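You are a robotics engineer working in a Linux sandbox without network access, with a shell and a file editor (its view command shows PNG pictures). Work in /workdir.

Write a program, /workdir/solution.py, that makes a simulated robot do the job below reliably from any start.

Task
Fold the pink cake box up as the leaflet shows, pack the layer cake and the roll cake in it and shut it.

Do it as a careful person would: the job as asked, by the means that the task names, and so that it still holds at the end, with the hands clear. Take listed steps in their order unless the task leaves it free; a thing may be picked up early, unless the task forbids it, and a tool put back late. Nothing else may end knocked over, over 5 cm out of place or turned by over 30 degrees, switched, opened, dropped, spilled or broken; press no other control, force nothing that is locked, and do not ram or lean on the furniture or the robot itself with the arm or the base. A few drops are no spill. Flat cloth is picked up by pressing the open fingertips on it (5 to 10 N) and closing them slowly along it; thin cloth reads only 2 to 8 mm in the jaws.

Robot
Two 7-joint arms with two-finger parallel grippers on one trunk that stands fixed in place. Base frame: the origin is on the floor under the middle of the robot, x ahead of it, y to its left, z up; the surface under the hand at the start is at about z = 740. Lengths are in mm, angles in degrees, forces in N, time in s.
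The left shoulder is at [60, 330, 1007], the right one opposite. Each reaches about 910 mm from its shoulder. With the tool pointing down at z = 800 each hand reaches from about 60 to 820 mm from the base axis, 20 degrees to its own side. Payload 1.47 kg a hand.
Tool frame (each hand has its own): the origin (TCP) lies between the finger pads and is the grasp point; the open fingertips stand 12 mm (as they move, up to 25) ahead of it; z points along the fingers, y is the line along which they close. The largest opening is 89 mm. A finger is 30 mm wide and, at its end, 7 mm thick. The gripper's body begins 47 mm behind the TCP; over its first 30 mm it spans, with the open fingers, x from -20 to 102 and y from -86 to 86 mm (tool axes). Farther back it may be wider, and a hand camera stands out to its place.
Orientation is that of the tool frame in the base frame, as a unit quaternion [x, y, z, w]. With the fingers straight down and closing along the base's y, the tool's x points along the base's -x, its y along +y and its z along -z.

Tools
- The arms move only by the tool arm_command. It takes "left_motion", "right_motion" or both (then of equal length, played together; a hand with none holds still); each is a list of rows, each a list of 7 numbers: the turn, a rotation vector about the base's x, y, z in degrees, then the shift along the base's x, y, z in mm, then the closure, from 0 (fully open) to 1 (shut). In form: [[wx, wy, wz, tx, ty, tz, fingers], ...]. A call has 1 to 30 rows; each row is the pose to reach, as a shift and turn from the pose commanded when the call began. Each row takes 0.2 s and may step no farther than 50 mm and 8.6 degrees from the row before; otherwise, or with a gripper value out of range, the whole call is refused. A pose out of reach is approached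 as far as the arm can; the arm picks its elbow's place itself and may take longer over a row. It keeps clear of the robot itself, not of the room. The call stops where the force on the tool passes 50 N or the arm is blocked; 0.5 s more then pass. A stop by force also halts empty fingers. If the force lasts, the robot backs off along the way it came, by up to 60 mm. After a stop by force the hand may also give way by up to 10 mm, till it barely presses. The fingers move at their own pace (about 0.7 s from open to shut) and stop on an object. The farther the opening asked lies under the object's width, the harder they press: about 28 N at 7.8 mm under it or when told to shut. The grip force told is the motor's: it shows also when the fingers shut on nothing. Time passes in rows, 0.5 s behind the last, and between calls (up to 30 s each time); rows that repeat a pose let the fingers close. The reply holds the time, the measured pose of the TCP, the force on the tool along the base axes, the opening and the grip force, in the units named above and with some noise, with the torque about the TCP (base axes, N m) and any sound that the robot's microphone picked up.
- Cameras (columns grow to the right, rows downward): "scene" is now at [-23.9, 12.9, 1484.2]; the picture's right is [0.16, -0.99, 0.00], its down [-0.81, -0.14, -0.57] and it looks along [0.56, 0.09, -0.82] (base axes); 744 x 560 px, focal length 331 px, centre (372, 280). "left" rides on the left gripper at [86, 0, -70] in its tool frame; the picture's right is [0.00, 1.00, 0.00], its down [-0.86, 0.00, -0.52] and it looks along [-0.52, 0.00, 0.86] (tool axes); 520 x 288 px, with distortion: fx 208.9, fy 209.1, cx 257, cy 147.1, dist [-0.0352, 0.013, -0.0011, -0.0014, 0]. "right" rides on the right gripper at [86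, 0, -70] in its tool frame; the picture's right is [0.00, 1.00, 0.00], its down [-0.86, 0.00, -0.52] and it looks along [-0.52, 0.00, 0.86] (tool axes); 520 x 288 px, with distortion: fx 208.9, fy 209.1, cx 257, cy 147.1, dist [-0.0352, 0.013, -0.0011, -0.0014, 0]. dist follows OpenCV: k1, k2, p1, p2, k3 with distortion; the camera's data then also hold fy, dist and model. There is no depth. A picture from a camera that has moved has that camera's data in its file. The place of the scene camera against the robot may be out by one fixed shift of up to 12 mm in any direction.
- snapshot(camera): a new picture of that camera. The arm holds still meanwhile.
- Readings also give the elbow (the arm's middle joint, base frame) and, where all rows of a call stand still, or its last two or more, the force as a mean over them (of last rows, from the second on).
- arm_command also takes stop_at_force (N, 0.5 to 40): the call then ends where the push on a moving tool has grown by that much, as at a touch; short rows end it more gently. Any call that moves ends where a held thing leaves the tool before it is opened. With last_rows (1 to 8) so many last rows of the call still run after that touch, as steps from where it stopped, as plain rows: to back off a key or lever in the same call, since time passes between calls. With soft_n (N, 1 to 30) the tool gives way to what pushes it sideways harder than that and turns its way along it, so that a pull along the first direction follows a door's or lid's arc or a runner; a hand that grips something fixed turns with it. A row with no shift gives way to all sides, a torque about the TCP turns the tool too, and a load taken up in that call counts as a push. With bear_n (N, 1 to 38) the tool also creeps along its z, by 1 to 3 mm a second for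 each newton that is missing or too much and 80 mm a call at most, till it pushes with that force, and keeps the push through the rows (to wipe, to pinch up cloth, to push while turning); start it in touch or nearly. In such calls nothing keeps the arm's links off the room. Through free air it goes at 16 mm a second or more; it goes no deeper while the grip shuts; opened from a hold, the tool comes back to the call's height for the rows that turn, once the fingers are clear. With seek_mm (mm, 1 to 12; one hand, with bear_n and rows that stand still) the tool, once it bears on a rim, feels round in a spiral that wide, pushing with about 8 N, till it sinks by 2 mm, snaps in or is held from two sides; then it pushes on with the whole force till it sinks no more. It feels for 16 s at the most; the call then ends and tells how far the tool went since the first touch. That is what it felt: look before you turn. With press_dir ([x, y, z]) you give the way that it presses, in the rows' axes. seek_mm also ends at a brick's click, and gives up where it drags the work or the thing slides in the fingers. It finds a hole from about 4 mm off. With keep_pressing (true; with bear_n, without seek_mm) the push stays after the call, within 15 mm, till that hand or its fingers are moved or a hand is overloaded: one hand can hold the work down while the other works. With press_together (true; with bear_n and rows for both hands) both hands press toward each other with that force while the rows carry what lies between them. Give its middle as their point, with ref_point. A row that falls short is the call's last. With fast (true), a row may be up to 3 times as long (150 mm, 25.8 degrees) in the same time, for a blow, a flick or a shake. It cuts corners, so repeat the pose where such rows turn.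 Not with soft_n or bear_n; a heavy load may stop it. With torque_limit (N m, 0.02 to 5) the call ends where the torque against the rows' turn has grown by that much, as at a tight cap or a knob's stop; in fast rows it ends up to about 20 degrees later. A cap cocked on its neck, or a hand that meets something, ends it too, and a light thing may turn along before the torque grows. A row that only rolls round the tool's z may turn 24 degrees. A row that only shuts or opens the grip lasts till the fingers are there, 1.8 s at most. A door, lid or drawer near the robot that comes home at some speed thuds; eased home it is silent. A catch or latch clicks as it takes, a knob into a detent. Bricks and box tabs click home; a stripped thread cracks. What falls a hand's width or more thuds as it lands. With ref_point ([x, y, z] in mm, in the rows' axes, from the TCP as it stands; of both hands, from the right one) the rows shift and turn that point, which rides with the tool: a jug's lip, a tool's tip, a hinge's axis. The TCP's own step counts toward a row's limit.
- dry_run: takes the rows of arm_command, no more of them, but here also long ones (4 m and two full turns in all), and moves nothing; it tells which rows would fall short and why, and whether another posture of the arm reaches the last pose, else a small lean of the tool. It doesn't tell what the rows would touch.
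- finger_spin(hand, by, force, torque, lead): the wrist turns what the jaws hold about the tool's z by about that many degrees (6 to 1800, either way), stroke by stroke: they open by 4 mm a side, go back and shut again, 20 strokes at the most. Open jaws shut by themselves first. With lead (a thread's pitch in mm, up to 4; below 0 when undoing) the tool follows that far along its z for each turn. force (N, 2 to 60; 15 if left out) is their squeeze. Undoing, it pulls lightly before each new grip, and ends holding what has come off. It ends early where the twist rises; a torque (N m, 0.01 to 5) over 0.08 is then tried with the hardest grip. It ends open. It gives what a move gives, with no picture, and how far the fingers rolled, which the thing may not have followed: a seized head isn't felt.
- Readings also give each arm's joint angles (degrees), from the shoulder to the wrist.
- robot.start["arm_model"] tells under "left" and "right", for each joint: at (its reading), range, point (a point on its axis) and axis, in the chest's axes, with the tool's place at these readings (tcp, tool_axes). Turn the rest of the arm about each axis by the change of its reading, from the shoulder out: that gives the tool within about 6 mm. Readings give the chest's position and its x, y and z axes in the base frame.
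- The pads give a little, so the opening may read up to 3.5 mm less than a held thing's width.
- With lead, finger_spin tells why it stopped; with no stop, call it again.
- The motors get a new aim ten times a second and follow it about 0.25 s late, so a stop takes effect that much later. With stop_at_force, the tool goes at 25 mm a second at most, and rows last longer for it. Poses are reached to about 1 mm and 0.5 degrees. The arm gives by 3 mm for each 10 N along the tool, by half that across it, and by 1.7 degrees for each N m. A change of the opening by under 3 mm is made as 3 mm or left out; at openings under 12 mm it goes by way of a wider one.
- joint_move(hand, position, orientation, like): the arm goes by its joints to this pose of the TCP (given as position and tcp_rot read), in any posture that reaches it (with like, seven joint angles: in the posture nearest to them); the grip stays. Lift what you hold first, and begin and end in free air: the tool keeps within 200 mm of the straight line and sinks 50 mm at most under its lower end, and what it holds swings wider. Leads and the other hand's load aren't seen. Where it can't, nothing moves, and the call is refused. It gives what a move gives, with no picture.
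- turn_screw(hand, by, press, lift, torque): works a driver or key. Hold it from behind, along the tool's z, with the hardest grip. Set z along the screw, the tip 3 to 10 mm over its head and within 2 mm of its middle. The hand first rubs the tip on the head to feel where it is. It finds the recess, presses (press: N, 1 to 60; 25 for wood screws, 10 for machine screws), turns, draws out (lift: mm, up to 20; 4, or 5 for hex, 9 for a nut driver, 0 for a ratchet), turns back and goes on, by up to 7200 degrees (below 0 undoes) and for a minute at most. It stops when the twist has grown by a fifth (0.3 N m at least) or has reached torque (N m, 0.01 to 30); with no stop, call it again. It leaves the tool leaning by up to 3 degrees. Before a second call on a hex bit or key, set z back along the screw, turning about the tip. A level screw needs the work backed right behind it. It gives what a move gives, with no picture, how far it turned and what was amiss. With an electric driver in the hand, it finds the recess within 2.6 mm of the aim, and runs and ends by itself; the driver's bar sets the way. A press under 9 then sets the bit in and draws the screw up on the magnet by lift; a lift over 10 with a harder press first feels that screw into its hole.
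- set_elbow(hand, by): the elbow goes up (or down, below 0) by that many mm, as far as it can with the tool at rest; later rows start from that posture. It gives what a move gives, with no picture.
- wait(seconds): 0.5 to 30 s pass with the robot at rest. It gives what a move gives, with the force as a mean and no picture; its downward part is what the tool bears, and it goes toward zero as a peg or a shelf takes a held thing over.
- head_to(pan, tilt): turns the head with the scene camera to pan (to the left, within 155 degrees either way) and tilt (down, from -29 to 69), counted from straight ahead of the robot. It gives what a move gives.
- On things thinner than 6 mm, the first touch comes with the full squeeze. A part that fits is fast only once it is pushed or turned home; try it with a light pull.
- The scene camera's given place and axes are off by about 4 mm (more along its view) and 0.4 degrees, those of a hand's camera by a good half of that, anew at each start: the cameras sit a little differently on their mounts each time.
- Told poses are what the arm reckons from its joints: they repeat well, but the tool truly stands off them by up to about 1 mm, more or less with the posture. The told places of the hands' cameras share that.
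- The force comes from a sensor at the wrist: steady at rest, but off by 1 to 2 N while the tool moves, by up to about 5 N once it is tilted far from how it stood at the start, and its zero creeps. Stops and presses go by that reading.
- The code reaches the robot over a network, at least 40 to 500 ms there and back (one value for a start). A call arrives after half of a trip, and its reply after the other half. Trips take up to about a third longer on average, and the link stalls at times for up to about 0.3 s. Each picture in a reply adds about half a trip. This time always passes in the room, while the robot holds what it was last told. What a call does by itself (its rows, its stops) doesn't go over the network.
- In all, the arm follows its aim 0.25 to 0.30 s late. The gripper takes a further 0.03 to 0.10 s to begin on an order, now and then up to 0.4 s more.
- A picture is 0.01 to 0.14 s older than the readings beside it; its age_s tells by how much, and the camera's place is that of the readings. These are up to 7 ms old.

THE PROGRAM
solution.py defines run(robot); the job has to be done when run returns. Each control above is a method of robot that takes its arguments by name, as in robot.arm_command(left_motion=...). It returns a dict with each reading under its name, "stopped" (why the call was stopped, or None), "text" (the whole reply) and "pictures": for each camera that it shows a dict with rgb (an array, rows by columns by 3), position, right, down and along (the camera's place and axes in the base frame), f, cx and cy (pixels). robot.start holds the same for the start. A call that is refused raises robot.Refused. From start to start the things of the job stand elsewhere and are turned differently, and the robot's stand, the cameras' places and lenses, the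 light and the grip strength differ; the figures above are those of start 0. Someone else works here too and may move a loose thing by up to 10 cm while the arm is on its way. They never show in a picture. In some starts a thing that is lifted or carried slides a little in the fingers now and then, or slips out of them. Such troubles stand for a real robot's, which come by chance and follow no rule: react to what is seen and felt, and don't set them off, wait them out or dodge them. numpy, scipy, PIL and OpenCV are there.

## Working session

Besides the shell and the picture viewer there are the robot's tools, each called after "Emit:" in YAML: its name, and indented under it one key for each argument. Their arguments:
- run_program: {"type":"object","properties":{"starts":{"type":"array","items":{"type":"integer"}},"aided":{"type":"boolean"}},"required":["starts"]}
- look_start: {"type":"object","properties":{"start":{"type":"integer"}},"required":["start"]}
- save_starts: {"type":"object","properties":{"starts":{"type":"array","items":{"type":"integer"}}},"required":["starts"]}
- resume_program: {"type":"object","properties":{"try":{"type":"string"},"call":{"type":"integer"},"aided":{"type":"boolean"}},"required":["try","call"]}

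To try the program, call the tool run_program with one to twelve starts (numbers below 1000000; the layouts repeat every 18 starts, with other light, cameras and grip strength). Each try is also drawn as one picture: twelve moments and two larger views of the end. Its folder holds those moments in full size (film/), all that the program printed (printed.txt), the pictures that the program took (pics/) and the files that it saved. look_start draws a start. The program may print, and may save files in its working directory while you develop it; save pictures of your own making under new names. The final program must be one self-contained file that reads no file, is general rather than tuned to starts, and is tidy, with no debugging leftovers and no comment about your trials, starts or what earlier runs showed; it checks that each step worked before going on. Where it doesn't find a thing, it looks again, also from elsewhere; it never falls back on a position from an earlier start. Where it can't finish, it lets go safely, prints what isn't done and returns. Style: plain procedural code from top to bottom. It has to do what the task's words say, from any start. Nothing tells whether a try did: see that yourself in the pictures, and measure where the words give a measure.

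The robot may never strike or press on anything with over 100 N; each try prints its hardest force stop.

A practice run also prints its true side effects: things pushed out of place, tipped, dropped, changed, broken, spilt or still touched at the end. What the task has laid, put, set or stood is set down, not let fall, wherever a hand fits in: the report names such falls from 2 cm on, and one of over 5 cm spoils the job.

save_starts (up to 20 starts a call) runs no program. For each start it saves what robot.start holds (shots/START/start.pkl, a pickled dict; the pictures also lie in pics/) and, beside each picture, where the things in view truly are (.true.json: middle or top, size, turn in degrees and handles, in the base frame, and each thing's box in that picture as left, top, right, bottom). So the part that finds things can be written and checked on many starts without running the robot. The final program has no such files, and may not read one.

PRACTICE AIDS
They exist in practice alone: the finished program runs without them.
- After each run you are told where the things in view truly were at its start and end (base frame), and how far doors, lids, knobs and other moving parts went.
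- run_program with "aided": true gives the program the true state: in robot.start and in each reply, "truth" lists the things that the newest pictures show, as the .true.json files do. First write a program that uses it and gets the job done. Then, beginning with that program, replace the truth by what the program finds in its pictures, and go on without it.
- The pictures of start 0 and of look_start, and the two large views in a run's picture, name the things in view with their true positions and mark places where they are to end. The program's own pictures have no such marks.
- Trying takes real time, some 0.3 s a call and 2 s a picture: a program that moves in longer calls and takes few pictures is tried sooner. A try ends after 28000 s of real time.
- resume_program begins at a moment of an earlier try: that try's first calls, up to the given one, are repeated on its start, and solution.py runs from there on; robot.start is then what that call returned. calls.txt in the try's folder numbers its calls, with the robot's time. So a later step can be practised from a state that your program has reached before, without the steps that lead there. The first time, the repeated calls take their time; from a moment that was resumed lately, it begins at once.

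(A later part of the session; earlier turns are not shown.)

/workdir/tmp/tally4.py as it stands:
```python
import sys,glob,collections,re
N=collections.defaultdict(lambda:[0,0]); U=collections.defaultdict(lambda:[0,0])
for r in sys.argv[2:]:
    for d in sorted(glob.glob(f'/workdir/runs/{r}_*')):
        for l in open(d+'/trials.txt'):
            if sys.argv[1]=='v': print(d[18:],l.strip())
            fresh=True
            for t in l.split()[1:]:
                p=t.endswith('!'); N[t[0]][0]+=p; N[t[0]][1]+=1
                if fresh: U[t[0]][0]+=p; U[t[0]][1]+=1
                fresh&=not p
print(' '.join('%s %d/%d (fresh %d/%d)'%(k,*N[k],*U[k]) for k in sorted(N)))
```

```bash
cd /workdir && python3 tmp/tally4.py q 168
```

```text
D 10/41 (fresh 1/8) M 9/39 (fresh 3/10) N 5/40 (fresh 0/6) T 3/37 (fresh 1/7) V 6/40 (fresh 4/8) Z 8/40 (fresh 3/8) v 0/65 (fresh 0/0)
```

```bash
cd /workdir && cat src/b_arm.py && cat build.sh
```

```text
# ---------------------------------------------------------------- the arms

JOINT_POINTS = vec((0, 0, 0), (0, 0, 0), (0, 0, 293), (52.5, 0, 293), (-25, 0, 635.5), (-25, 0, 635.5), (-101, 0, 732.5))
JOINT_RANGE = vec((-172, -113, -172, 0, -172, -92, -172), (172, 115, 172, 178, 172, 175, 172))


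def call(control, **arguments):
    state['reading'] = getattr(state['robot'], control)(**arguments)
    return state['reading']


def reading(s, name):
    return state['reading'][HAND[s] + '_' + name]


def measured(s):
    return vec(*reading(s, 'position')), Rotation.from_quat(reading(s, 'tcp_rot')).as_matrix()


def resync(s):
    state[s] = (*measured(s), state[s][2])


def tip_ahead(opening):
    """How far the fingertips stand ahead of the TCP."""
    return np.sqrt(55 ** 2 - (opening / 2 - 9) ** 2) - 29.84


def tips_height(s):
    return measured(s)[0][2] - tip_ahead(reading(s, 'gripper_width')) - TABLE


def grip_force(s):
    return np.mean([call('wait', seconds=0.5)[HAND[s] + '_gripper_force'] for _ in range(3)])


def holds_cake(s):
    return reading(s, 'gripper_width') > 20 and grip_force(s) > 0.6


def down(yaw=0, pitch=0, roll=0):
    """Tool pointing down with its x toward yaw, then pitched and rolled about its own axes."""
    return turn(yaw) @ np.diag((1., -1, -1)) @ rot((0, 1, 0), pitch) @ rot((1, 0, 0), roll)


def lean(yaw, toward_u=0, toward_v=0):
    """Tool pointing down with its x toward yaw, its body leaning by these angles."""
    slope = np.tan(np.radians((toward_u, toward_v)))
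    tilt = np.degrees(np.arctan(np.hypot(*slope)))
    return rot((-slope[1], slope[0], 0), tilt) @ down(yaw) if tilt else down(yaw)


def waypoint(tip, R, opening=0, pose=None):
    """TCP pose that brings the middle of the fingertips to a place in the box frame."""
    x, y, yaw = state['pose'] if pose is None else pose
    R = turn(yaw) @ R
    return vec(x, y, TABLE) + turn(yaw) @ vec(*tip) - R[:, 2] * tip_ahead(opening), R, opening


def rotation_between(first, second):
    return Rotation.from_matrix(second @ first.T).as_rotvec()


def rows_through(paths, mm, deg):
    """Cuts the hands' paths into rows of at most mm and deg, in step with each other."""
    rows, last = [], {s: state[s] for s in paths}
    for goals in zip(*paths.values()):
        goals = dict(zip(paths, goals))
        turns = {s: rotation_between(last[s][1], goals[s][1]) for s in paths}
        count = int(np.ceil(max(max(np.linalg.norm(goals[s][0] - last[s][0]) / mm,
                                    np.degrees(np.linalg.norm(turns[s])) / deg, 0.5) for s in paths) - 1e-6))
        for t in np.arange(1, count + 1) / count:
            rows.append({s: (last[s][0] + t * (goals[s][0] - last[s][0]),
                             Rotation.from_rotvec(t * turns[s]).as_matrix() @ last[s][1], goals[s][2]) for s in paths})
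        last = goals
    return rows


def play(paths, mm=40, deg=8, hold=0, loaded=False, **options):
    """Moves the hands along {side: TCP waypoints}. True if a touch ended the move."""
    rows = rows_through(paths, mm, deg)
    rows += rows[-1:] * hold
    while rows:
        part, rows = rows[:30], rows[30:]
        motions = {HAND[s] + '_motion': [
            [*np.degrees(rotation_between(state[s][1], row[s][1])).tolist(),
             *(row[s][0] - state[s][0]).tolist(), float(1 - row[s][2] / 89)] for row in part] for s in paths}
        stopped = call('arm_command', **motions, **options)['stopped']
        state.update(part[-1])
        if not stopped and all(np.linalg.norm(measured(s)[0] - state[s][0]) < 12 for s in paths):
            continue
        for s in paths:
            resync(s)
        if stopped and 'as much as was asked' in stopped:
            return True
        if 'left the tool' not in (stopped or '') or (loaded and not any(map(holds_cake, paths))):
            raise RuntimeError(stopped or 'a hand fell short of its pose')
        # Fingers that slide off a flap, or a soft grip that wavers, also count as a thing leaving the tool: carry on.
        rest = part[int(re.search(r'row (\d+)', stopped).group(1)) - 1:] + rows
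        rows = rows_through({s: [row[s] for row in rest] for s in paths}, mm, deg)
    return False


def path(s, poses, **options):
    """Moves one hand along (fingertips, tool axes[, opening]) poses in the box frame."""
    return play({s: [waypoint(*pose) for pose in poses]}, **options)


def shift(s, offset, opening=None, **options):
    position, R = measured(s)
    return play({s: [(position + offset, R, state[s][2] if opening is None else opening)]}, **options)


def forward(s, angles):
    """The TCP's pose and the joints' points and axes for these joint angles."""
    R, t, points, axes = np.eye(3), vec(60, 330 * s, 1007), [], []
    for i, point in enumerate(JOINT_POINTS):
        axis = vec(0, 1, 0) if i % 2 else vec(0, 0, -s)
        points.append(R @ point + t)
        axes.append(R @ axis)
        step = rot(axis, angles[i])
        t, R = R @ (point - step @ point) + t, R @ step
    return R @ vec(-101, 0, 882.3) + t, R @ np.diag((-1., -1, 1)), np.array(points), np.array(axes)


def posture(s, position, R):
    """Elbow-up joint angles for a pose, as far from the twisting joints' limits as can be."""
    found = []
    for wrist in (0, 110, -110):
        angles = vec(-s * np.degrees(np.arctan2(position[1] - 330 * s, position[0] - 60)), 10, 0, 110, 0, 60, wrist)
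        for n in range(80):
            tcp, axes_now, points, axes = forward(s, angles)
            error = np.r_[(position - tcp) / 300, rotation_between(axes_now, R)]
            J = np.vstack([np.cross(axes, tcp - points).T / 300, axes.T])
            inverse = J.T @ np.linalg.inv(J @ J.T + 1e-3 * np.eye(6))
            relax = -np.radians(angles) * vec(0, 0, 0.2, 0, 0.06, 0, 0.02) * (n < 70)
            step = inverse @ (error - J @ relax) + relax
            angles = np.clip(angles + np.degrees(step / max(1, np.abs(step).max() / 0.4)), *JOINT_RANGE)
        found.append((3e4 * np.linalg.norm(error) + np.abs(angles) @ vec(0, 0, 1, 0, 0.5, 0, 0.3), angles.tolist()))
    return min(found)[1]


def swing(s, goal):
    """Goes through free air by the joints, which also brings the arm into a good posture."""
    position, R, _ = goal
    call('joint_move', hand=HAND[s], position=position.tolist(),
         orientation=Rotation.from_matrix(R).as_quat().tolist(), like=posture(s, position, R))
    resync(s)


def park_pose(s):
    x, y, _ = state['pose']
    return waypoint((max(x - 20, 310), y + s * 250, 170), down(), 0, (0, 0, 0))


def aside_pose(s):
    return vec(310, s * 440, 1000), down(), 0


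def park(*sides):
    """Takes the hands up beside the box. An arm that has wound itself up is set right farther out."""
    play({s: [park_pose(s)] for s in sides})
    for s in sides:
        if np.linalg.norm(measured(s)[0] - state[s][0]) > 2:
            resync(s)  # After a touch the commanded pose is only known to within the arm's give.
        if np.abs(vec(*reading(s, 'joint angles')) - posture(s, *measured(s))).max() > 70:
            play({s: [aside_pose(s)]})
            swing(s, aside_pose(s))
            play({s: [park_pose(s)]})


def stand_aside():
    """Takes both hands out of the scene camera's view of the table."""
    for s in HAND:
        if np.linalg.norm(measured(s)[0] - aside_pose(s)[0]) > 10:
            swing(s, aside_pose(s))


def press(s, u, v, R, opening, depth):
    """Feels for the card from above and then bears on it by sinking that much deeper."""
    path(s, [((u, v, 14), R, opening)])
    if not path(s, [((u, v, -6), R, opening)], stop_at_force=3):
        raise RuntimeError('nothing was felt under the fingertips')
    shift(s, vec(0, 0, -depth), mm=5)


def retreat():
    """Lets go of whatever the hands hold and takes them out of the way."""
    def back_off(s):
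        resync(s)
        if state[s][0][2] < TABLE + 200:
            if reading(s, 'gripper_width') > 0.8:
                shift(s, vec(0, 0, 0), max(45, min(state[s][2] + 12, 89)), hold=4)
            shift(s, -60 * measured(s)[1][:, 2], mm=20)
            shift(s, vec(0, 0, max(0, TABLE + 240 - measured(s)[0][2])))
        shift(s, vec(0, 0, 0), 0)

    for move in (back_off, lambda s: swing(s, aside_pose(s))):
        for s in sorted(HAND, key=lambda s: -s * measured(s)[0][1]):
            try:
                move(s)
            except (RuntimeError, state['robot'].Refused) as trouble:
                print('The', HAND[s], 'hand could not move away freely:', trouble)
#!/bin/bash
cd /workdir/src; cat a_geom.py b_arm.py c_eyes.py d_find.py e_steps.py f_run.py > ../solution.py
if [ -n "$1" ]; then cat dev.py >> ../solution.py; echo "USE_TRUTH = $1" >> ../solution.py; fi
if [ -n "$2" ]; then cat ../$2 >> ../solution.py; fi
cd ..; python3 -c "exec(open('solution.py').read())"
```

```bash
cd /workdir && cat src/e_steps.py
```

```text
# ---------------------------------------------------------------- laying the blank out

def push_board(s, name, direction, distance):
    """Pushes a board along one of its axes with two fingertips."""
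    board = state['boards'][name]
    half = np.abs(direction @ turn(board[3])[:, :2]) @ BOARD_SIZE / 2
    yaw = s * ((s * np.degrees(np.arctan2(direction[1], direction[0])) + 135) % 180 - 135)
    start = vec(*board[:2], 5) - direction * (half + 28)
    poses = [start + (0, 0, 110), start, start + direction * (12.5 + distance), start + direction * distance,
             start + direction * distance + (0, 0, 110)]
    goals = [waypoint(tip, down(yaw), 55, (0, 0, 0)) for tip in poses]
    play({s: goals[:1]})
    play({s: goals[1:]}, mm=10)


def uncover(name):
    """Pushes a board that lies on the blank off it, the shortest way, while the other hand holds the blank."""
    board, outline = state['boards'][name], placed(BLANK, state['pose'])
    s = 1 if board[1] > state['pose'][1] else -1
    directions = [turn(board[3] + quarter)[:, 0] for quarter in (0, 90, 180, 270)]
    distance, direction = next((d, way) for d in range(4, 400, 4) for way in directions
                               if gap(outline, board + np.r_[way * d, 0], BOARD_SIZE) > 8)
    path(-s, [((0, -s * 20, 60), down(), 0)])
    press(-s, 0, -s * 20, down(), 0, 6)
    push_board(s, name, direction, distance)
    state['pushes'].append((s, name, direction, distance))
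    shift(-s, vec(0, 0, 80))
    state['boards'][name] = find_cake(name)


def overhang(v):
    """How far the front wall juts over the table's edge, all across a finger at v."""
    return state['edge'] - placed(vec((-121.5, v - 8), (-121.5, v + 8)), state['pose'])[:, 0].max()


def lifting_place():
    """The v at which the front wall juts out best for a finger to get under it."""
    return min((-70, -55, -40, -25, 25, 40, 55, 70), key=lambda v: abs(overhang(v) - 24) + 0.05 * abs(abs(v) - 50))


def drag():
    """Strokes the blank toward the table's edge with light fingertips, of whose way it follows about half."""
    pose, way = state['pose'], np.clip(max(overhang(50), overhang(-50)) - 24, -70, 40)
    move = max((vec(way, aside, 0) for aside in range(-40, 41, 4)),
               key=lambda move: sum(min(room(pose + share * move), 10) for share in (0.2, 0.5, 1.2)) - 0.05 * abs(move[1]))
    path(-1, [((70, 0, 60), down(), 89)])
    press(-1, 70, 0, down(), 89, 1.5)
    position, R, _ = state[-1]
    play({-1: [(position + 2 * move, R, 89)]}, mm=12)
    shift(-1, vec(0, 0, 50))


# ---------------------------------------------------------------- front and back

def raise_front():
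    """Folds the overhanging front wall from below, far past upright because it springs back."""
    v = lifting_place()
    wrist_y = placed(vec(-270, v), state['pose'])[1]
    s, R = 1 if wrist_y < 0 else -1, down(0, 35, np.interp(wrist_y, (-190, -70, 70, 190), (-25, 0, 0, 25)))

    def under(angle, reach, depth=0):
        c, n = cos_sin(angle)
        return vec(-63.6 - reach * c, v, reach * n) + depth * R[:, 2] - 15.5 * R[:, 0], R
    path(-s, [((45, 0.6 * v, 60), lean(0, 10, -s * 10))])
    press(-s, 45, 0.6 * v, lean(0, 10, -s * 10), 0, 9)
    swing(s, waypoint((-150, v, 100), R))
    path(s, [under(0, 65, -30), under(0, 65, 18), under(0, 60, 18)], mm=20)
    path(s, [under(t, 59, 18) for t in range(5, 51, 5)] + [under(t, 43) for t in np.linspace(58, 148, 16)])
    call('wait', seconds=20)
    path(s, [under(110, 46), under(75, 50), ((-100, v, 80), R), ((-110, s * 110, 130), down())])
    shift(-s, vec(0, 0, 100))


def front_pose(s, h, opening=0, u=-63.6):
    return vec(u, s * 35, h), down(-s * 90), opening


def pinch_front(s):
    path(s, [front_pose(s, 110, 49, -73), front_pose(s, 30, 49, -73)])
    path(s, [front_pose(s, 30, 27, -66), front_pose(s, 31)], hold=3)
    holds(s, 1, 3.5, 'the front wall')


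def holds(s, least, most, what):
    if not least < reading(s, 'gripper_width') < most:
        raise RuntimeError('the %s hand does not hold %s' % (HAND[s], what))


def carry(s, pose):
    state['pose'] = pose
    path(s, [front_pose(s, 31.5)], mm=25, deg=5, hold=1, loaded=True)
    holds(s, 1, 3.5, 'the front wall')


def release_front(s):
    path(s, [front_pose(s, 30.5), front_pose(s, 31, 44, -66)], hold=2)
    path(s, [front_pose(s, 110, 44, -68)])


def move_box(pose):
    pinch_front(-1)
    carry(-1, pose)
    release_front(-1)


def behind_lid(s, angle, v=71):
    """Shut fingers reaching in from the side, under the tuck flap as lid and back wall turn up together."""
    c, n = cos_sin(angle)
    gap_under = 20 * abs(c) + 10 * n
    tip = vec(63.6 + 208 * c + gap_under * n, s * v, 208 * n - gap_under * c - np.interp(angle, (60, 100), (11, 0)))
    return tip, down(-s * np.interp(angle, (30, 70, 110, 150), (100, 90, 90, 110)), 50)


def lift_lid(pose):
    """Tips the blank over the table's edge, so that the other hand gets under the lid and can bend it up."""
    def tipped(angle, opening=0, back=0):
        tip, R, _ = front_pose(-1, 31)
        return rot((0, -1, 0), angle) @ (tip - R[:, 2] * back), rot((0, -1, 0), angle) @ R, opening
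    pinch_front(-1)
    carry(-1, pose)
    tip, R = vec(274, 58, 25), down(-102, 68)
    swing(1, waypoint(tip + (0, 60, 110), R))
    path(-1, [tipped(t) for t in (4, 8, 12, 15, 18)], hold=1, loaded=True)
    holds(-1, 1, 3.5, 'the front wall')
    path(1, [(tip + (10, 60, 50), R), (tip + (9, 45, 8), R), (tip, R)], mm=20)
    path(-1, [tipped(t) for t in (15, 13, 11.5)], hold=1)
    path(-1, [tipped(11.5, 36)], hold=2)
    path(-1, [tipped(11.5, 36, 60), ((10, -10, 85), lean(90, -20)), ((30, -10, 25), lean(90, -20))])
    path(-1, [((30, -10, -3), lean(90, -20))], mm=6)
    path(1, [behind_lid(1, t) for t in (*range(25, 97, 5), 85, 70, 55, 40, 28)]
         + [behind_lid(1, 28, 125), behind_lid(1, 50, 200)])
    shift(-1, vec(0, 0, 110))


def hold_side(s):
    """Presses a flat side wall onto the table with open fingers."""
    R = lean(s * 90, 0, s * 14)
    path(s, [((0, s * 205, 90), R, 89)])
    press(s, 0, s * 188, R, 89, 4.5)


def raise_back():
    hold_side(-1)
    path(1, [behind_lid(1, 50, 200), behind_lid(1, 20, 130), behind_lid(1, 20)])
    path(1, [behind_lid(1, t) for t in range(25, 151, 5)])
    call('wait', seconds=25)
    path(1, [behind_lid(1, t) for t in (135, 120, 105, 90, 75, 62)] + [behind_lid(1, 62, 200)])
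    shift(-1, vec(0, 0, 110))


def against(name, folds, u, v, R, half=(15.5, 10)):
    """Shut fingertips that touch the outside of a panel at this point of it."""
    point, axes = on_panel(name, folds, u, v)
    return point - axes[:, 2] * (1 + np.abs(axes[:, 2] @ R[:, :2]) @ half), R


def fold_ears(s):
    """Folds the ears of both walls right over, so that they spring back to a little inside the side's line."""
    def ear(wall, angle):
        name = '%s %s ear' % (HAND[s], wall)
        if wall == 'back':
            R, leaning, u = lean(s * 20, np.interp(angle, (0, 90), (-15, -30)), s * 52), (78, 86, 80, 70), 87.6
        else:
            R, leaning, u = lean(-s * 60, 0, s * 10), (78, 88, 84, 74), -87.6
        return against(name, {wall: np.interp(angle, (0, 30, 90, 160), leaning), name: angle}, u, s * 133.4, R)
    hold_side(-s)
    for wall, ways_in, ways_out in (('back', ((20, 70, 80), (20, 40, 28), (20, 0, 0)), ((-35, 0, 10), (-60, 20, 55))),
                                    ('front', ((-20, 0, 75), (-20, 0, 0)), ((25, 0, 10), (25, 0, 60)))):
        tip, R = ear(wall, 0)
        path(s, [(tip + vec(*way) * (1, s, 1), R) for way in ways_in] + [ear(wall, t) for t in range(0, 171, 10)])
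        call('wait', seconds=2)
        tip, R = ear(wall, 170)
        path(s, [(tip + vec(*way) * (1, s, 1), R) for way in ways_out])
    path(s, [((-60, s * 170, 110), R)])
    shift(-s, vec(0, 0, 110))


# ---------------------------------------------------------------- the side walls

def beside(s, corner, slant, opening=0):
    """Jaws across side s, slanting outward; corner is the (v, h) of the outer fingertip's pad."""
    c, n = cos_sin(slant)
    R = rot((-s, 0, 0), slant) @ lean(0, -np.interp(slant, (40, 65), (13, 0)))
    return vec(-32, s * (corner[0] - opening / 2 * c), corner[1] + opening / 2 * n), R, opening


def tipped_up(v, h, tilt):
    """Where a point gets to when the box is tipped about its far bottom edge."""
    c, n = cos_sin(tilt)
    return vec(-95.8 + (v + 95.8) * c - h * n, (v + 95.8) * n + h * c)


def under_side(s, v, h, tilt):
    return beside(s, tipped_up(v, h, tilt) + 7 * vec(*cos_sin(70)) * (1, -1), 70)


def rolling(s, angle):
    """One finger stays outside the wall while the other takes the inner wall over its top.

    It pushes close to the two creases at first, so that the outer one of them gives way before the inner one.
    """
    reach = np.interp(angle, (50, 90, 115, 140, 155), (22, 17, 17, 36, 48))
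    c, n = cos_sin(angle)
    inner = vec(np.interp(angle, (0, 90, 180), (96.8, 93, 90)) - reach * n, np.interp(angle, (0, 90, 180), (59, 60, 59)) + reach * c)
    outer = vec(97.5, min(46, inner[1]))
    across = inner - outer
    return beside(s, outer, np.degrees(np.arctan2(across[1], -across[0])), np.linalg.norm(across))


def roll_inner_wall(s):
    """Rolls the raised wall's inner half over the ears and seats its tabs. True if it then stands firm."""
    path(s, [beside(s, (98, 46), 80, opening) for opening in (0, 17, 34, 34)])
    path(s, [rolling(s, t) for t in range(15, 146, 5)])
    call('wait', seconds=10)
    path(s, [rolling(s, t) for t in (150, 155, 160)])
    path(s, [beside(s, (93.5, 13), 0)], hold=4)
    path(s, [beside(s, (98, 14), 0, 10)], hold=5)
    # A lighter grip that slides down the wall takes the tabs into their slots.
    path(s, [beside(s, (101.5, 26), 0, 16)], hold=2)
    path(s, [beside(s, (94.5, 26), 0, 2)], hold=4)
    path(s, [beside(s, (94.5, 11), 0, 2)], mm=1.5)
    path(s, [beside(s, (98, 12), 0, 10)], hold=4)
    path(s, [beside(s, (105, 16), 0, 24)], hold=3)
    path(s, [beside(s, (105, 72), 0, 24), beside(s, (93, 72), 0)], hold=2)
    unloaded = reading(s, 'force')[2]
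    path(s, [beside(s, (93, 64), 0), beside(s, (93, 57.5), 0)], mm=4, hold=8)
    firm = reading(s, 'force')[2] > unloaded + 5
    path(s, [beside(s, (93, 110), 0), beside(s, (200, 130), 0)])
    return firm


def fold_side(s):
    """Raises a side wall and rolls it over the ears.

    The other hand holds the far side, by its ears or by its finished wall, and tips the box
    so that the fingers get under the flat wall.
    """
    walled, side = -s in state['walled'], HAND[s]

    def clamp(h, opening=0, tilt=0, v=93.4):
        v, h = tipped_up(-v, h + (22.2 if walled else 2.2), tilt)
        return vec(4, s * v, h), rot((s, 0, 0), tilt) @ lean(s * 180, -8), opening

    def outside(angle, reach, tilt=0):
        c, n = cos_sin(angle)
        return under_side(s, 95.8 + reach * c + n, 1 + reach * n - c, tilt)
    tip, R, opening = clamp(4, 36, v=94)
    way_in = [(tip + (-70, -s * 20, 120), down(s * 90), opening)] + [
        (tip + offset, R, opening) for offset in ((-40, 0, 100), (-8, 0, 60), (0, 0, 4))]
    aside = ((0, s * 230, 165), down(-s * 45, 30))
    path(-s, way_in)
    if not walled:
        path(-s, [(tip - (0, 0, 4), R, opening)], mm=3)
        path(s, [aside, behind_lid(s, 58, 200)] + [behind_lid(s, t) for t in (58, 65, 75, 83, 87)])
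    path(-s, [clamp(1.5, 26), clamp(2.5, 16), clamp(3)], hold=3)
    holds(-s, *((5, 8) if walled else (1, 3.5)), 'the far side')
    if not walled:
        path(s, [behind_lid(s, 80), behind_lid(s, 70), behind_lid(s, 70, 200), aside])

    path(s, [beside(s, (250, 120), 50), under_side(s, 240, -18, 12)])
    path(-s, [clamp(3.5, 0, 12)], mm=10, deg=3, hold=1, loaded=True)
    path(s, [under_side(s, v, h, 12) for v, h in ((203, -14), (200, 0), (192, 24), (176, 42), (155, 48))], mm=15)
    stages = ((45, 62, 9), (55, 52, 5), (65, 48, 2), (72, 47, 0), (80, 47, 0), (90, 47, 0))
    play({-s: [waypoint(*clamp(3.5 if tilt else 2.5, 0, tilt)) for _, _, tilt in stages],
          s: [waypoint(*outside(*stage)) for stage in stages]}, mm=6, deg=2)
    state['folds'].update({side + ' outer': 50, side + ' top': 40, side + ' inner': 55})
    for again in (False, True, True):
        if again:
            path(s, [beside(s, (200, 90), 50)] + [outside(t, 47) for t in (25, 45, 60, 72, 80, 90)], mm=15)
        if roll_inner_wall(s):
            state['walled'].add(s)
            break
    path(-s, [clamp(8, 40, v=94)], hold=2)
    path(-s, way_in[2::-1])


# ---------------------------------------------------------------- the lid's flaps

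def fold_tuck():
    """Creases the tuck flap only a little past square: its spring is what keeps the lid shut."""
    def grip(angle, opening=0, out=0):
        point, axes = on_panel('tuck', {'back': 90, 'tuck': angle}, 272.7, -66)
        z = unit(vec(0, 1, 0) - 0.2 * axes[:, 0])
        x = unit(z * (axes[:, 0] @ z) - axes[:, 0])
        return point - z * out, np.column_stack([x, np.cross(z, x), z]), opening
    pinch_front(1)
    path(-1, [((20, -220, 220), lean(0, 0, -70), 44), grip(0, 44, 130), grip(0, 44, 60), grip(0, 44)])
    path(-1, [grip(0)], hold=3)
    holds(-1, 1, 3.5, 'the tuck flap')
    path(-1, [grip(t) for t in (*range(5, 101, 5), *range(95, 59, -5))])
    path(-1, [grip(60, 36)], hold=2)
    path(-1, [grip(60, 36, 110), ((40, -220, 190), lean(0, 0, -60))])
    release_front(1)


def fold_wing(s):
    """Folds a wing of the lid right over, so that it springs back to square."""
    name = HAND[s] + ' wing'

    def wing(angle):
        folds = {'back': np.interp(angle, (60, 160), (90, 86.5)), 'lid': np.interp(angle, (0, 20, 90, 160), (0, 8, 0, -6)), name: angle}
        R = lean(s * 20, np.interp(angle, (0, 90), (0, -30)), s * 52)
        return against(name, folds, 163, s * np.interp(angle, (90, 125), (119.5, 126)), R)
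    pinch_front(-s)
    tip, R = wing(0)
    path(s, [(tip + (20, s * 80, 40), R), (tip + (20, 0, 0), R)] + [wing(t) for t in np.linspace(0, 164, 18)])
    call('wait', seconds=10)
    tip, R = wing(164)
    path(s, [(tip + (-35, 0, 0), R), (tip + (-65, s * 15, 5), R), ((-30, s * 200, 140), R)])
    release_front(-s)


# ---------------------------------------------------------------- the cakes

SQUEEZE = {'layer cake': 9.4, 'roll cake': 4.4}
GRIP_NEEDED = {'layer cake': 2.5, 'roll cake': 1.0}
TIPS_ABOVE_FOOT = {'layer cake': 6, 'roll cake': 11}


def squeeze(s, name):
    """Grips the cake between the open fingers, no harder than it needs; a slack grip is taken anew."""
    position, R, _ = state[s]
    for closer in (0, 0, 0, 1, 1, 2, 3, 5, 7):
        play({s: [(position, R, 47)]}, hold=2)
        play({s: [(position, R, CAKE_SIZE[1] - SQUEEZE[name] - closer)]}, hold=6)
        force = grip_force(s)
        if force > GRIP_NEEDED[name]:
            if force < 0.3 * (CAKE_SIZE[1] - reading(s, 'gripper_width')):
                print('The %s has given in the grip and may keep a dent.' % name)
            return
    raise RuntimeError('the fingers do not feel the ' + name)


def grasp(s, name, place):
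    """Comes down on a cake, looking again on the way, and grips it."""
    def over(height, opening):
        return waypoint((*place[:2], height), down(s * ((s * place[3] + 135) % 180 - 135)), opening, (0, 0, 0))
    height = 135
    for _ in range(6):
        play({s: [over(height, 70)]}, hold=2)
        seen = cake_in(photograph(HAND[s]), name, place, (130, 130), 3)
        if seen is None:
            raise RuntimeError('the hand camera does not show the ' + name)
        steady, place = np.linalg.norm(seen[:2] - place[:2]) < 7, seen
        if steady and height == 66:
            break
        height = 66 if steady or height == 135 else 135
    else:
        raise RuntimeError('the %s does not stay in place' % name)
    play({s: [over(56, 64)]})
    play({s: [over(20, 64), over(3, 64)]}, mm=6, stop_at_force=2.5)
    if tips_height(s) > BOARD_HEIGHT + 12:
        raise RuntimeError('the fingers came down on top of the ' + name)
    foot = BOARD_HEIGHT if tips_height(s) > 6 else 0
    play({s: [over(foot + TIPS_ABOVE_FOOT[name], 47)]})
    squeeze(s, name)


def offset_in_hand(s, name):
    """How far the held cake lies off the fingers' middle along the tool's x, told by the end under the hand's camera."""
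    view, (position, R) = photograph(HAND[s]), measured(s)
    xs, top = np.arange(30, 115, 0.5), tip_ahead(state[s][2]) + TIPS_ABOVE_FOOT[name] - CAKE_HEIGHT[name]
    points = position + np.stack(np.broadcast_arrays(xs[:, None], np.arange(-8, 9, 2), top), -1) @ R.T
    colour = sample(view, 'rosiness', points).mean(1) * (1 if name == 'layer cake' else -1)
    steps = np.convolve(colour, np.repeat((-1, 1), 12) / 12, 'valid')
    return xs[12 + steps.argmax()] - CAKE_SIZE[0] / 2 if steps.max() > 0.25 else np.inf


def droops(s, name, view):
    """Whether the cake has pivoted between the fingers; seen from the head it then looks turned."""
    position, R = measured(s)
    guess = vec(*position[:2], TABLE + tips_height(s) - TIPS_ABOVE_FOOT[name], np.degrees(np.arctan2(R[1, 0], R[0, 0])))
    seen = cake_in(view, name, guess, (40, 40))
    return seen is not None and abs((seen[3] - guess[3] + 90) % 180 - 90) > 7


def stow(s, name, u):
    """Lifts the cake round the lid's wing, allows for any sliding in the fingers, lowers it and lets go."""
    R, floor = down(-s * 90), 2.5 + TIPS_ABOVE_FOOT[name]

    def carry_by(*stops, **options):
        return path(s, [((u, v, floor + up), R, state[s][2]) for u, v, up in stops], loaded=True, **options)
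    shift(s, vec(0, 0, 30), mm=10, loaded=True)
    u_now, v_now = in_box_frame(measured(s)[0])
    carry_by((u_now, s * max(abs(v_now), 215), 40), (-60, s * 215, 40), mm=25, deg=7, hold=1)
    view = photograph('scene')
    pose, _, filled = box_in(view, {})
    if filled < BOX_SEEN:
        raise RuntimeError('the box is not to be seen')
    state['pose'], v = pose, s * offset_in_hand(s, name)
    if abs(v) > 30 or (name == 'roll cake' and droops(s, name, view)) or not holds_cake(s):
        raise RuntimeError('the %s has slipped in the fingers' % name)
    carry_by((-66, s * 200, 82), (-66, v, 82), (-26, v, 80), (-22, v, 64), mm=22, hold=1)
    carry_by((u - 2, v, 40), (u, v, 20), (u, v, 0), mm=15, stop_at_force=5)
    if tips_height(s) > floor + 10:
        raise RuntimeError('something is in the way of the ' + name)
    shift(s, vec(0, 0, 0), 44, hold=3)
    path(s, [((u, v, 46), R, 44)], mm=12)
    path(s, [((-24, v, 70), R, 44), ((-66, v, 100), R), ((-66, s * 150, 130), R)])


def pack(name, u):
    """Sets a cake down across the box, or else beside it."""
    place = find_cake(name)
    s = 1 if place[1] > state['pose'][1] else -1
    grasp(s, name, place)
    opening = state[s][2]
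    try:
        stow(s, name, u)
    except RuntimeError:
        if holds_cake(s):
            u_now, v_now = in_box_frame(measured(s)[0])
            way_out = ((u_now - 6, v_now), (-66, v_now), (-66, s * 215)) if abs(v_now) < 200 else ()
            path(s, [((*stop, 96), down(-s * 90), opening) for stop in way_out], mm=22, loaded=True)
            shift(s, vec(0, 0, TIPS_ABOVE_FOOT[name] - tips_height(s)), opening, mm=10, stop_at_force=5)
        raise


def push_cake_back(name):
    """Pushes a cake to the back of the box, where the lid leaves the hand no room to set it down.

    The left fingers feel their way down past the front wall, and the right hand bears on a side wall while they push.
    """
    v, R = in_box_frame(state['packed'][name])[1], down(90)
    path(1, [((-66, 150, 120), R), ((-66, v, 100), R), ((-42, v, 70), R), ((-42, v, 52), R)], mm=25)
    if all(path(1, [((u, v, 47), R), ((u, v, 27), R)], stop_at_force=4) for u in range(-50, -37, 3)):
        raise RuntimeError('there is no room for the fingers before the ' + name)
    path(-1, [beside(-1, (200, 130), 50), beside(-1, (85, 76), 62)])
    if not path(-1, [beside(-1, (85, 52), 62)], stop_at_force=3):
        raise RuntimeError('the side wall was not felt')
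    shift(-1, vec(0, 0, -3.5))
    path(1, [((-34, v, 27), R), ((14, v, 24), lean(90, -14)), ((4, v, 27), lean(90, -14))], mm=8)
    path(1, [((-24, v, 70), R), ((-66, v, 100), R), ((-66, 150, 130), R)])
    path(-1, [beside(-1, (90, 80), 62), beside(-1, (200, 130), 50)])


# ---------------------------------------------------------------- shutting

def tuck_in(s):
    """One hand swings the tuck flap in past the front wall while the other rolls the lid down."""
    R = lean(-s * 90, -55)

    def on_tuck(lid, tuck, reach=36):
        return against('tuck', {'back': 90, 'lid': lid, 'tuck': tuck}, 245.7 + reach, 0, R, (15.5, 7))

    def on_lid(lid, back=0):
        """The fingers stand behind the hinge and stop the box from sliding; their knuckle holds the lid."""
        c, n = cos_sin(lid - 32)
        return vec(64.6 + back + 18 * n + 11 * c, 0, 59.5 - 18 * c + 11 * n), lean(s * 90, 32 - lid)
    swing(s, waypoint((-140, 0, 230), R))
    path(s, [((-140, 0, 70), R), ((-110, 0, 40), R), ((-73, 0, 32), R)], mm=30)
    path(-s, [((130, -s * 190, 110), down(s * 90)), ((130, -s * 120, 50), down(s * 90)), on_lid(32, 54)])
    path(-s, [on_lid(t) for t in (32, 40, 46, 51)], mm=8, deg=3)
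    path(s, [((-135, 0, 60), R), ((-135, 0, 160), R), on_tuck(55, 0)])
    path(s, [on_tuck(55, t) for t in range(20, 115, 4)], mm=4)
    stages = ((60, 114), (64, 114), (68, 112, 30), (72, 104, 22), (76, 60, 22))
    play({-s: [waypoint(*on_lid(stage[0])) for stage in stages], s: [waypoint(*on_tuck(*stage)) for stage in stages]}, mm=3, deg=1.5)
    path(s, [((-135, 0, 60), R)])
    path(-s, [on_lid(84)], deg=2)
    shift(-s, vec(0, 0, 50))
    path(-s, [((60, -s * 60, 170), down(s * 90))])
    path(s, [((-140, 0, 230), R)])
    swing(s, park_pose(s))


def shut_lid():
    """Tucks the flap in unless it is in, then holds the lid home for a while so that its crease sets."""
    s = 1 if state['pose'][1] < 0 else -1
    if not folded('lid', 66):
        tuck_in(s)
    path(-s, [((-45, 0, 150), down(s * 90)), ((-45, 0, 85), down(s * 90))])
    path(-s, [((-45, 0, 56), down(s * 90))], mm=3, stop_at_force=10)
    call('wait', seconds=10)
    shift(-s, vec(0, 0, 110))
```

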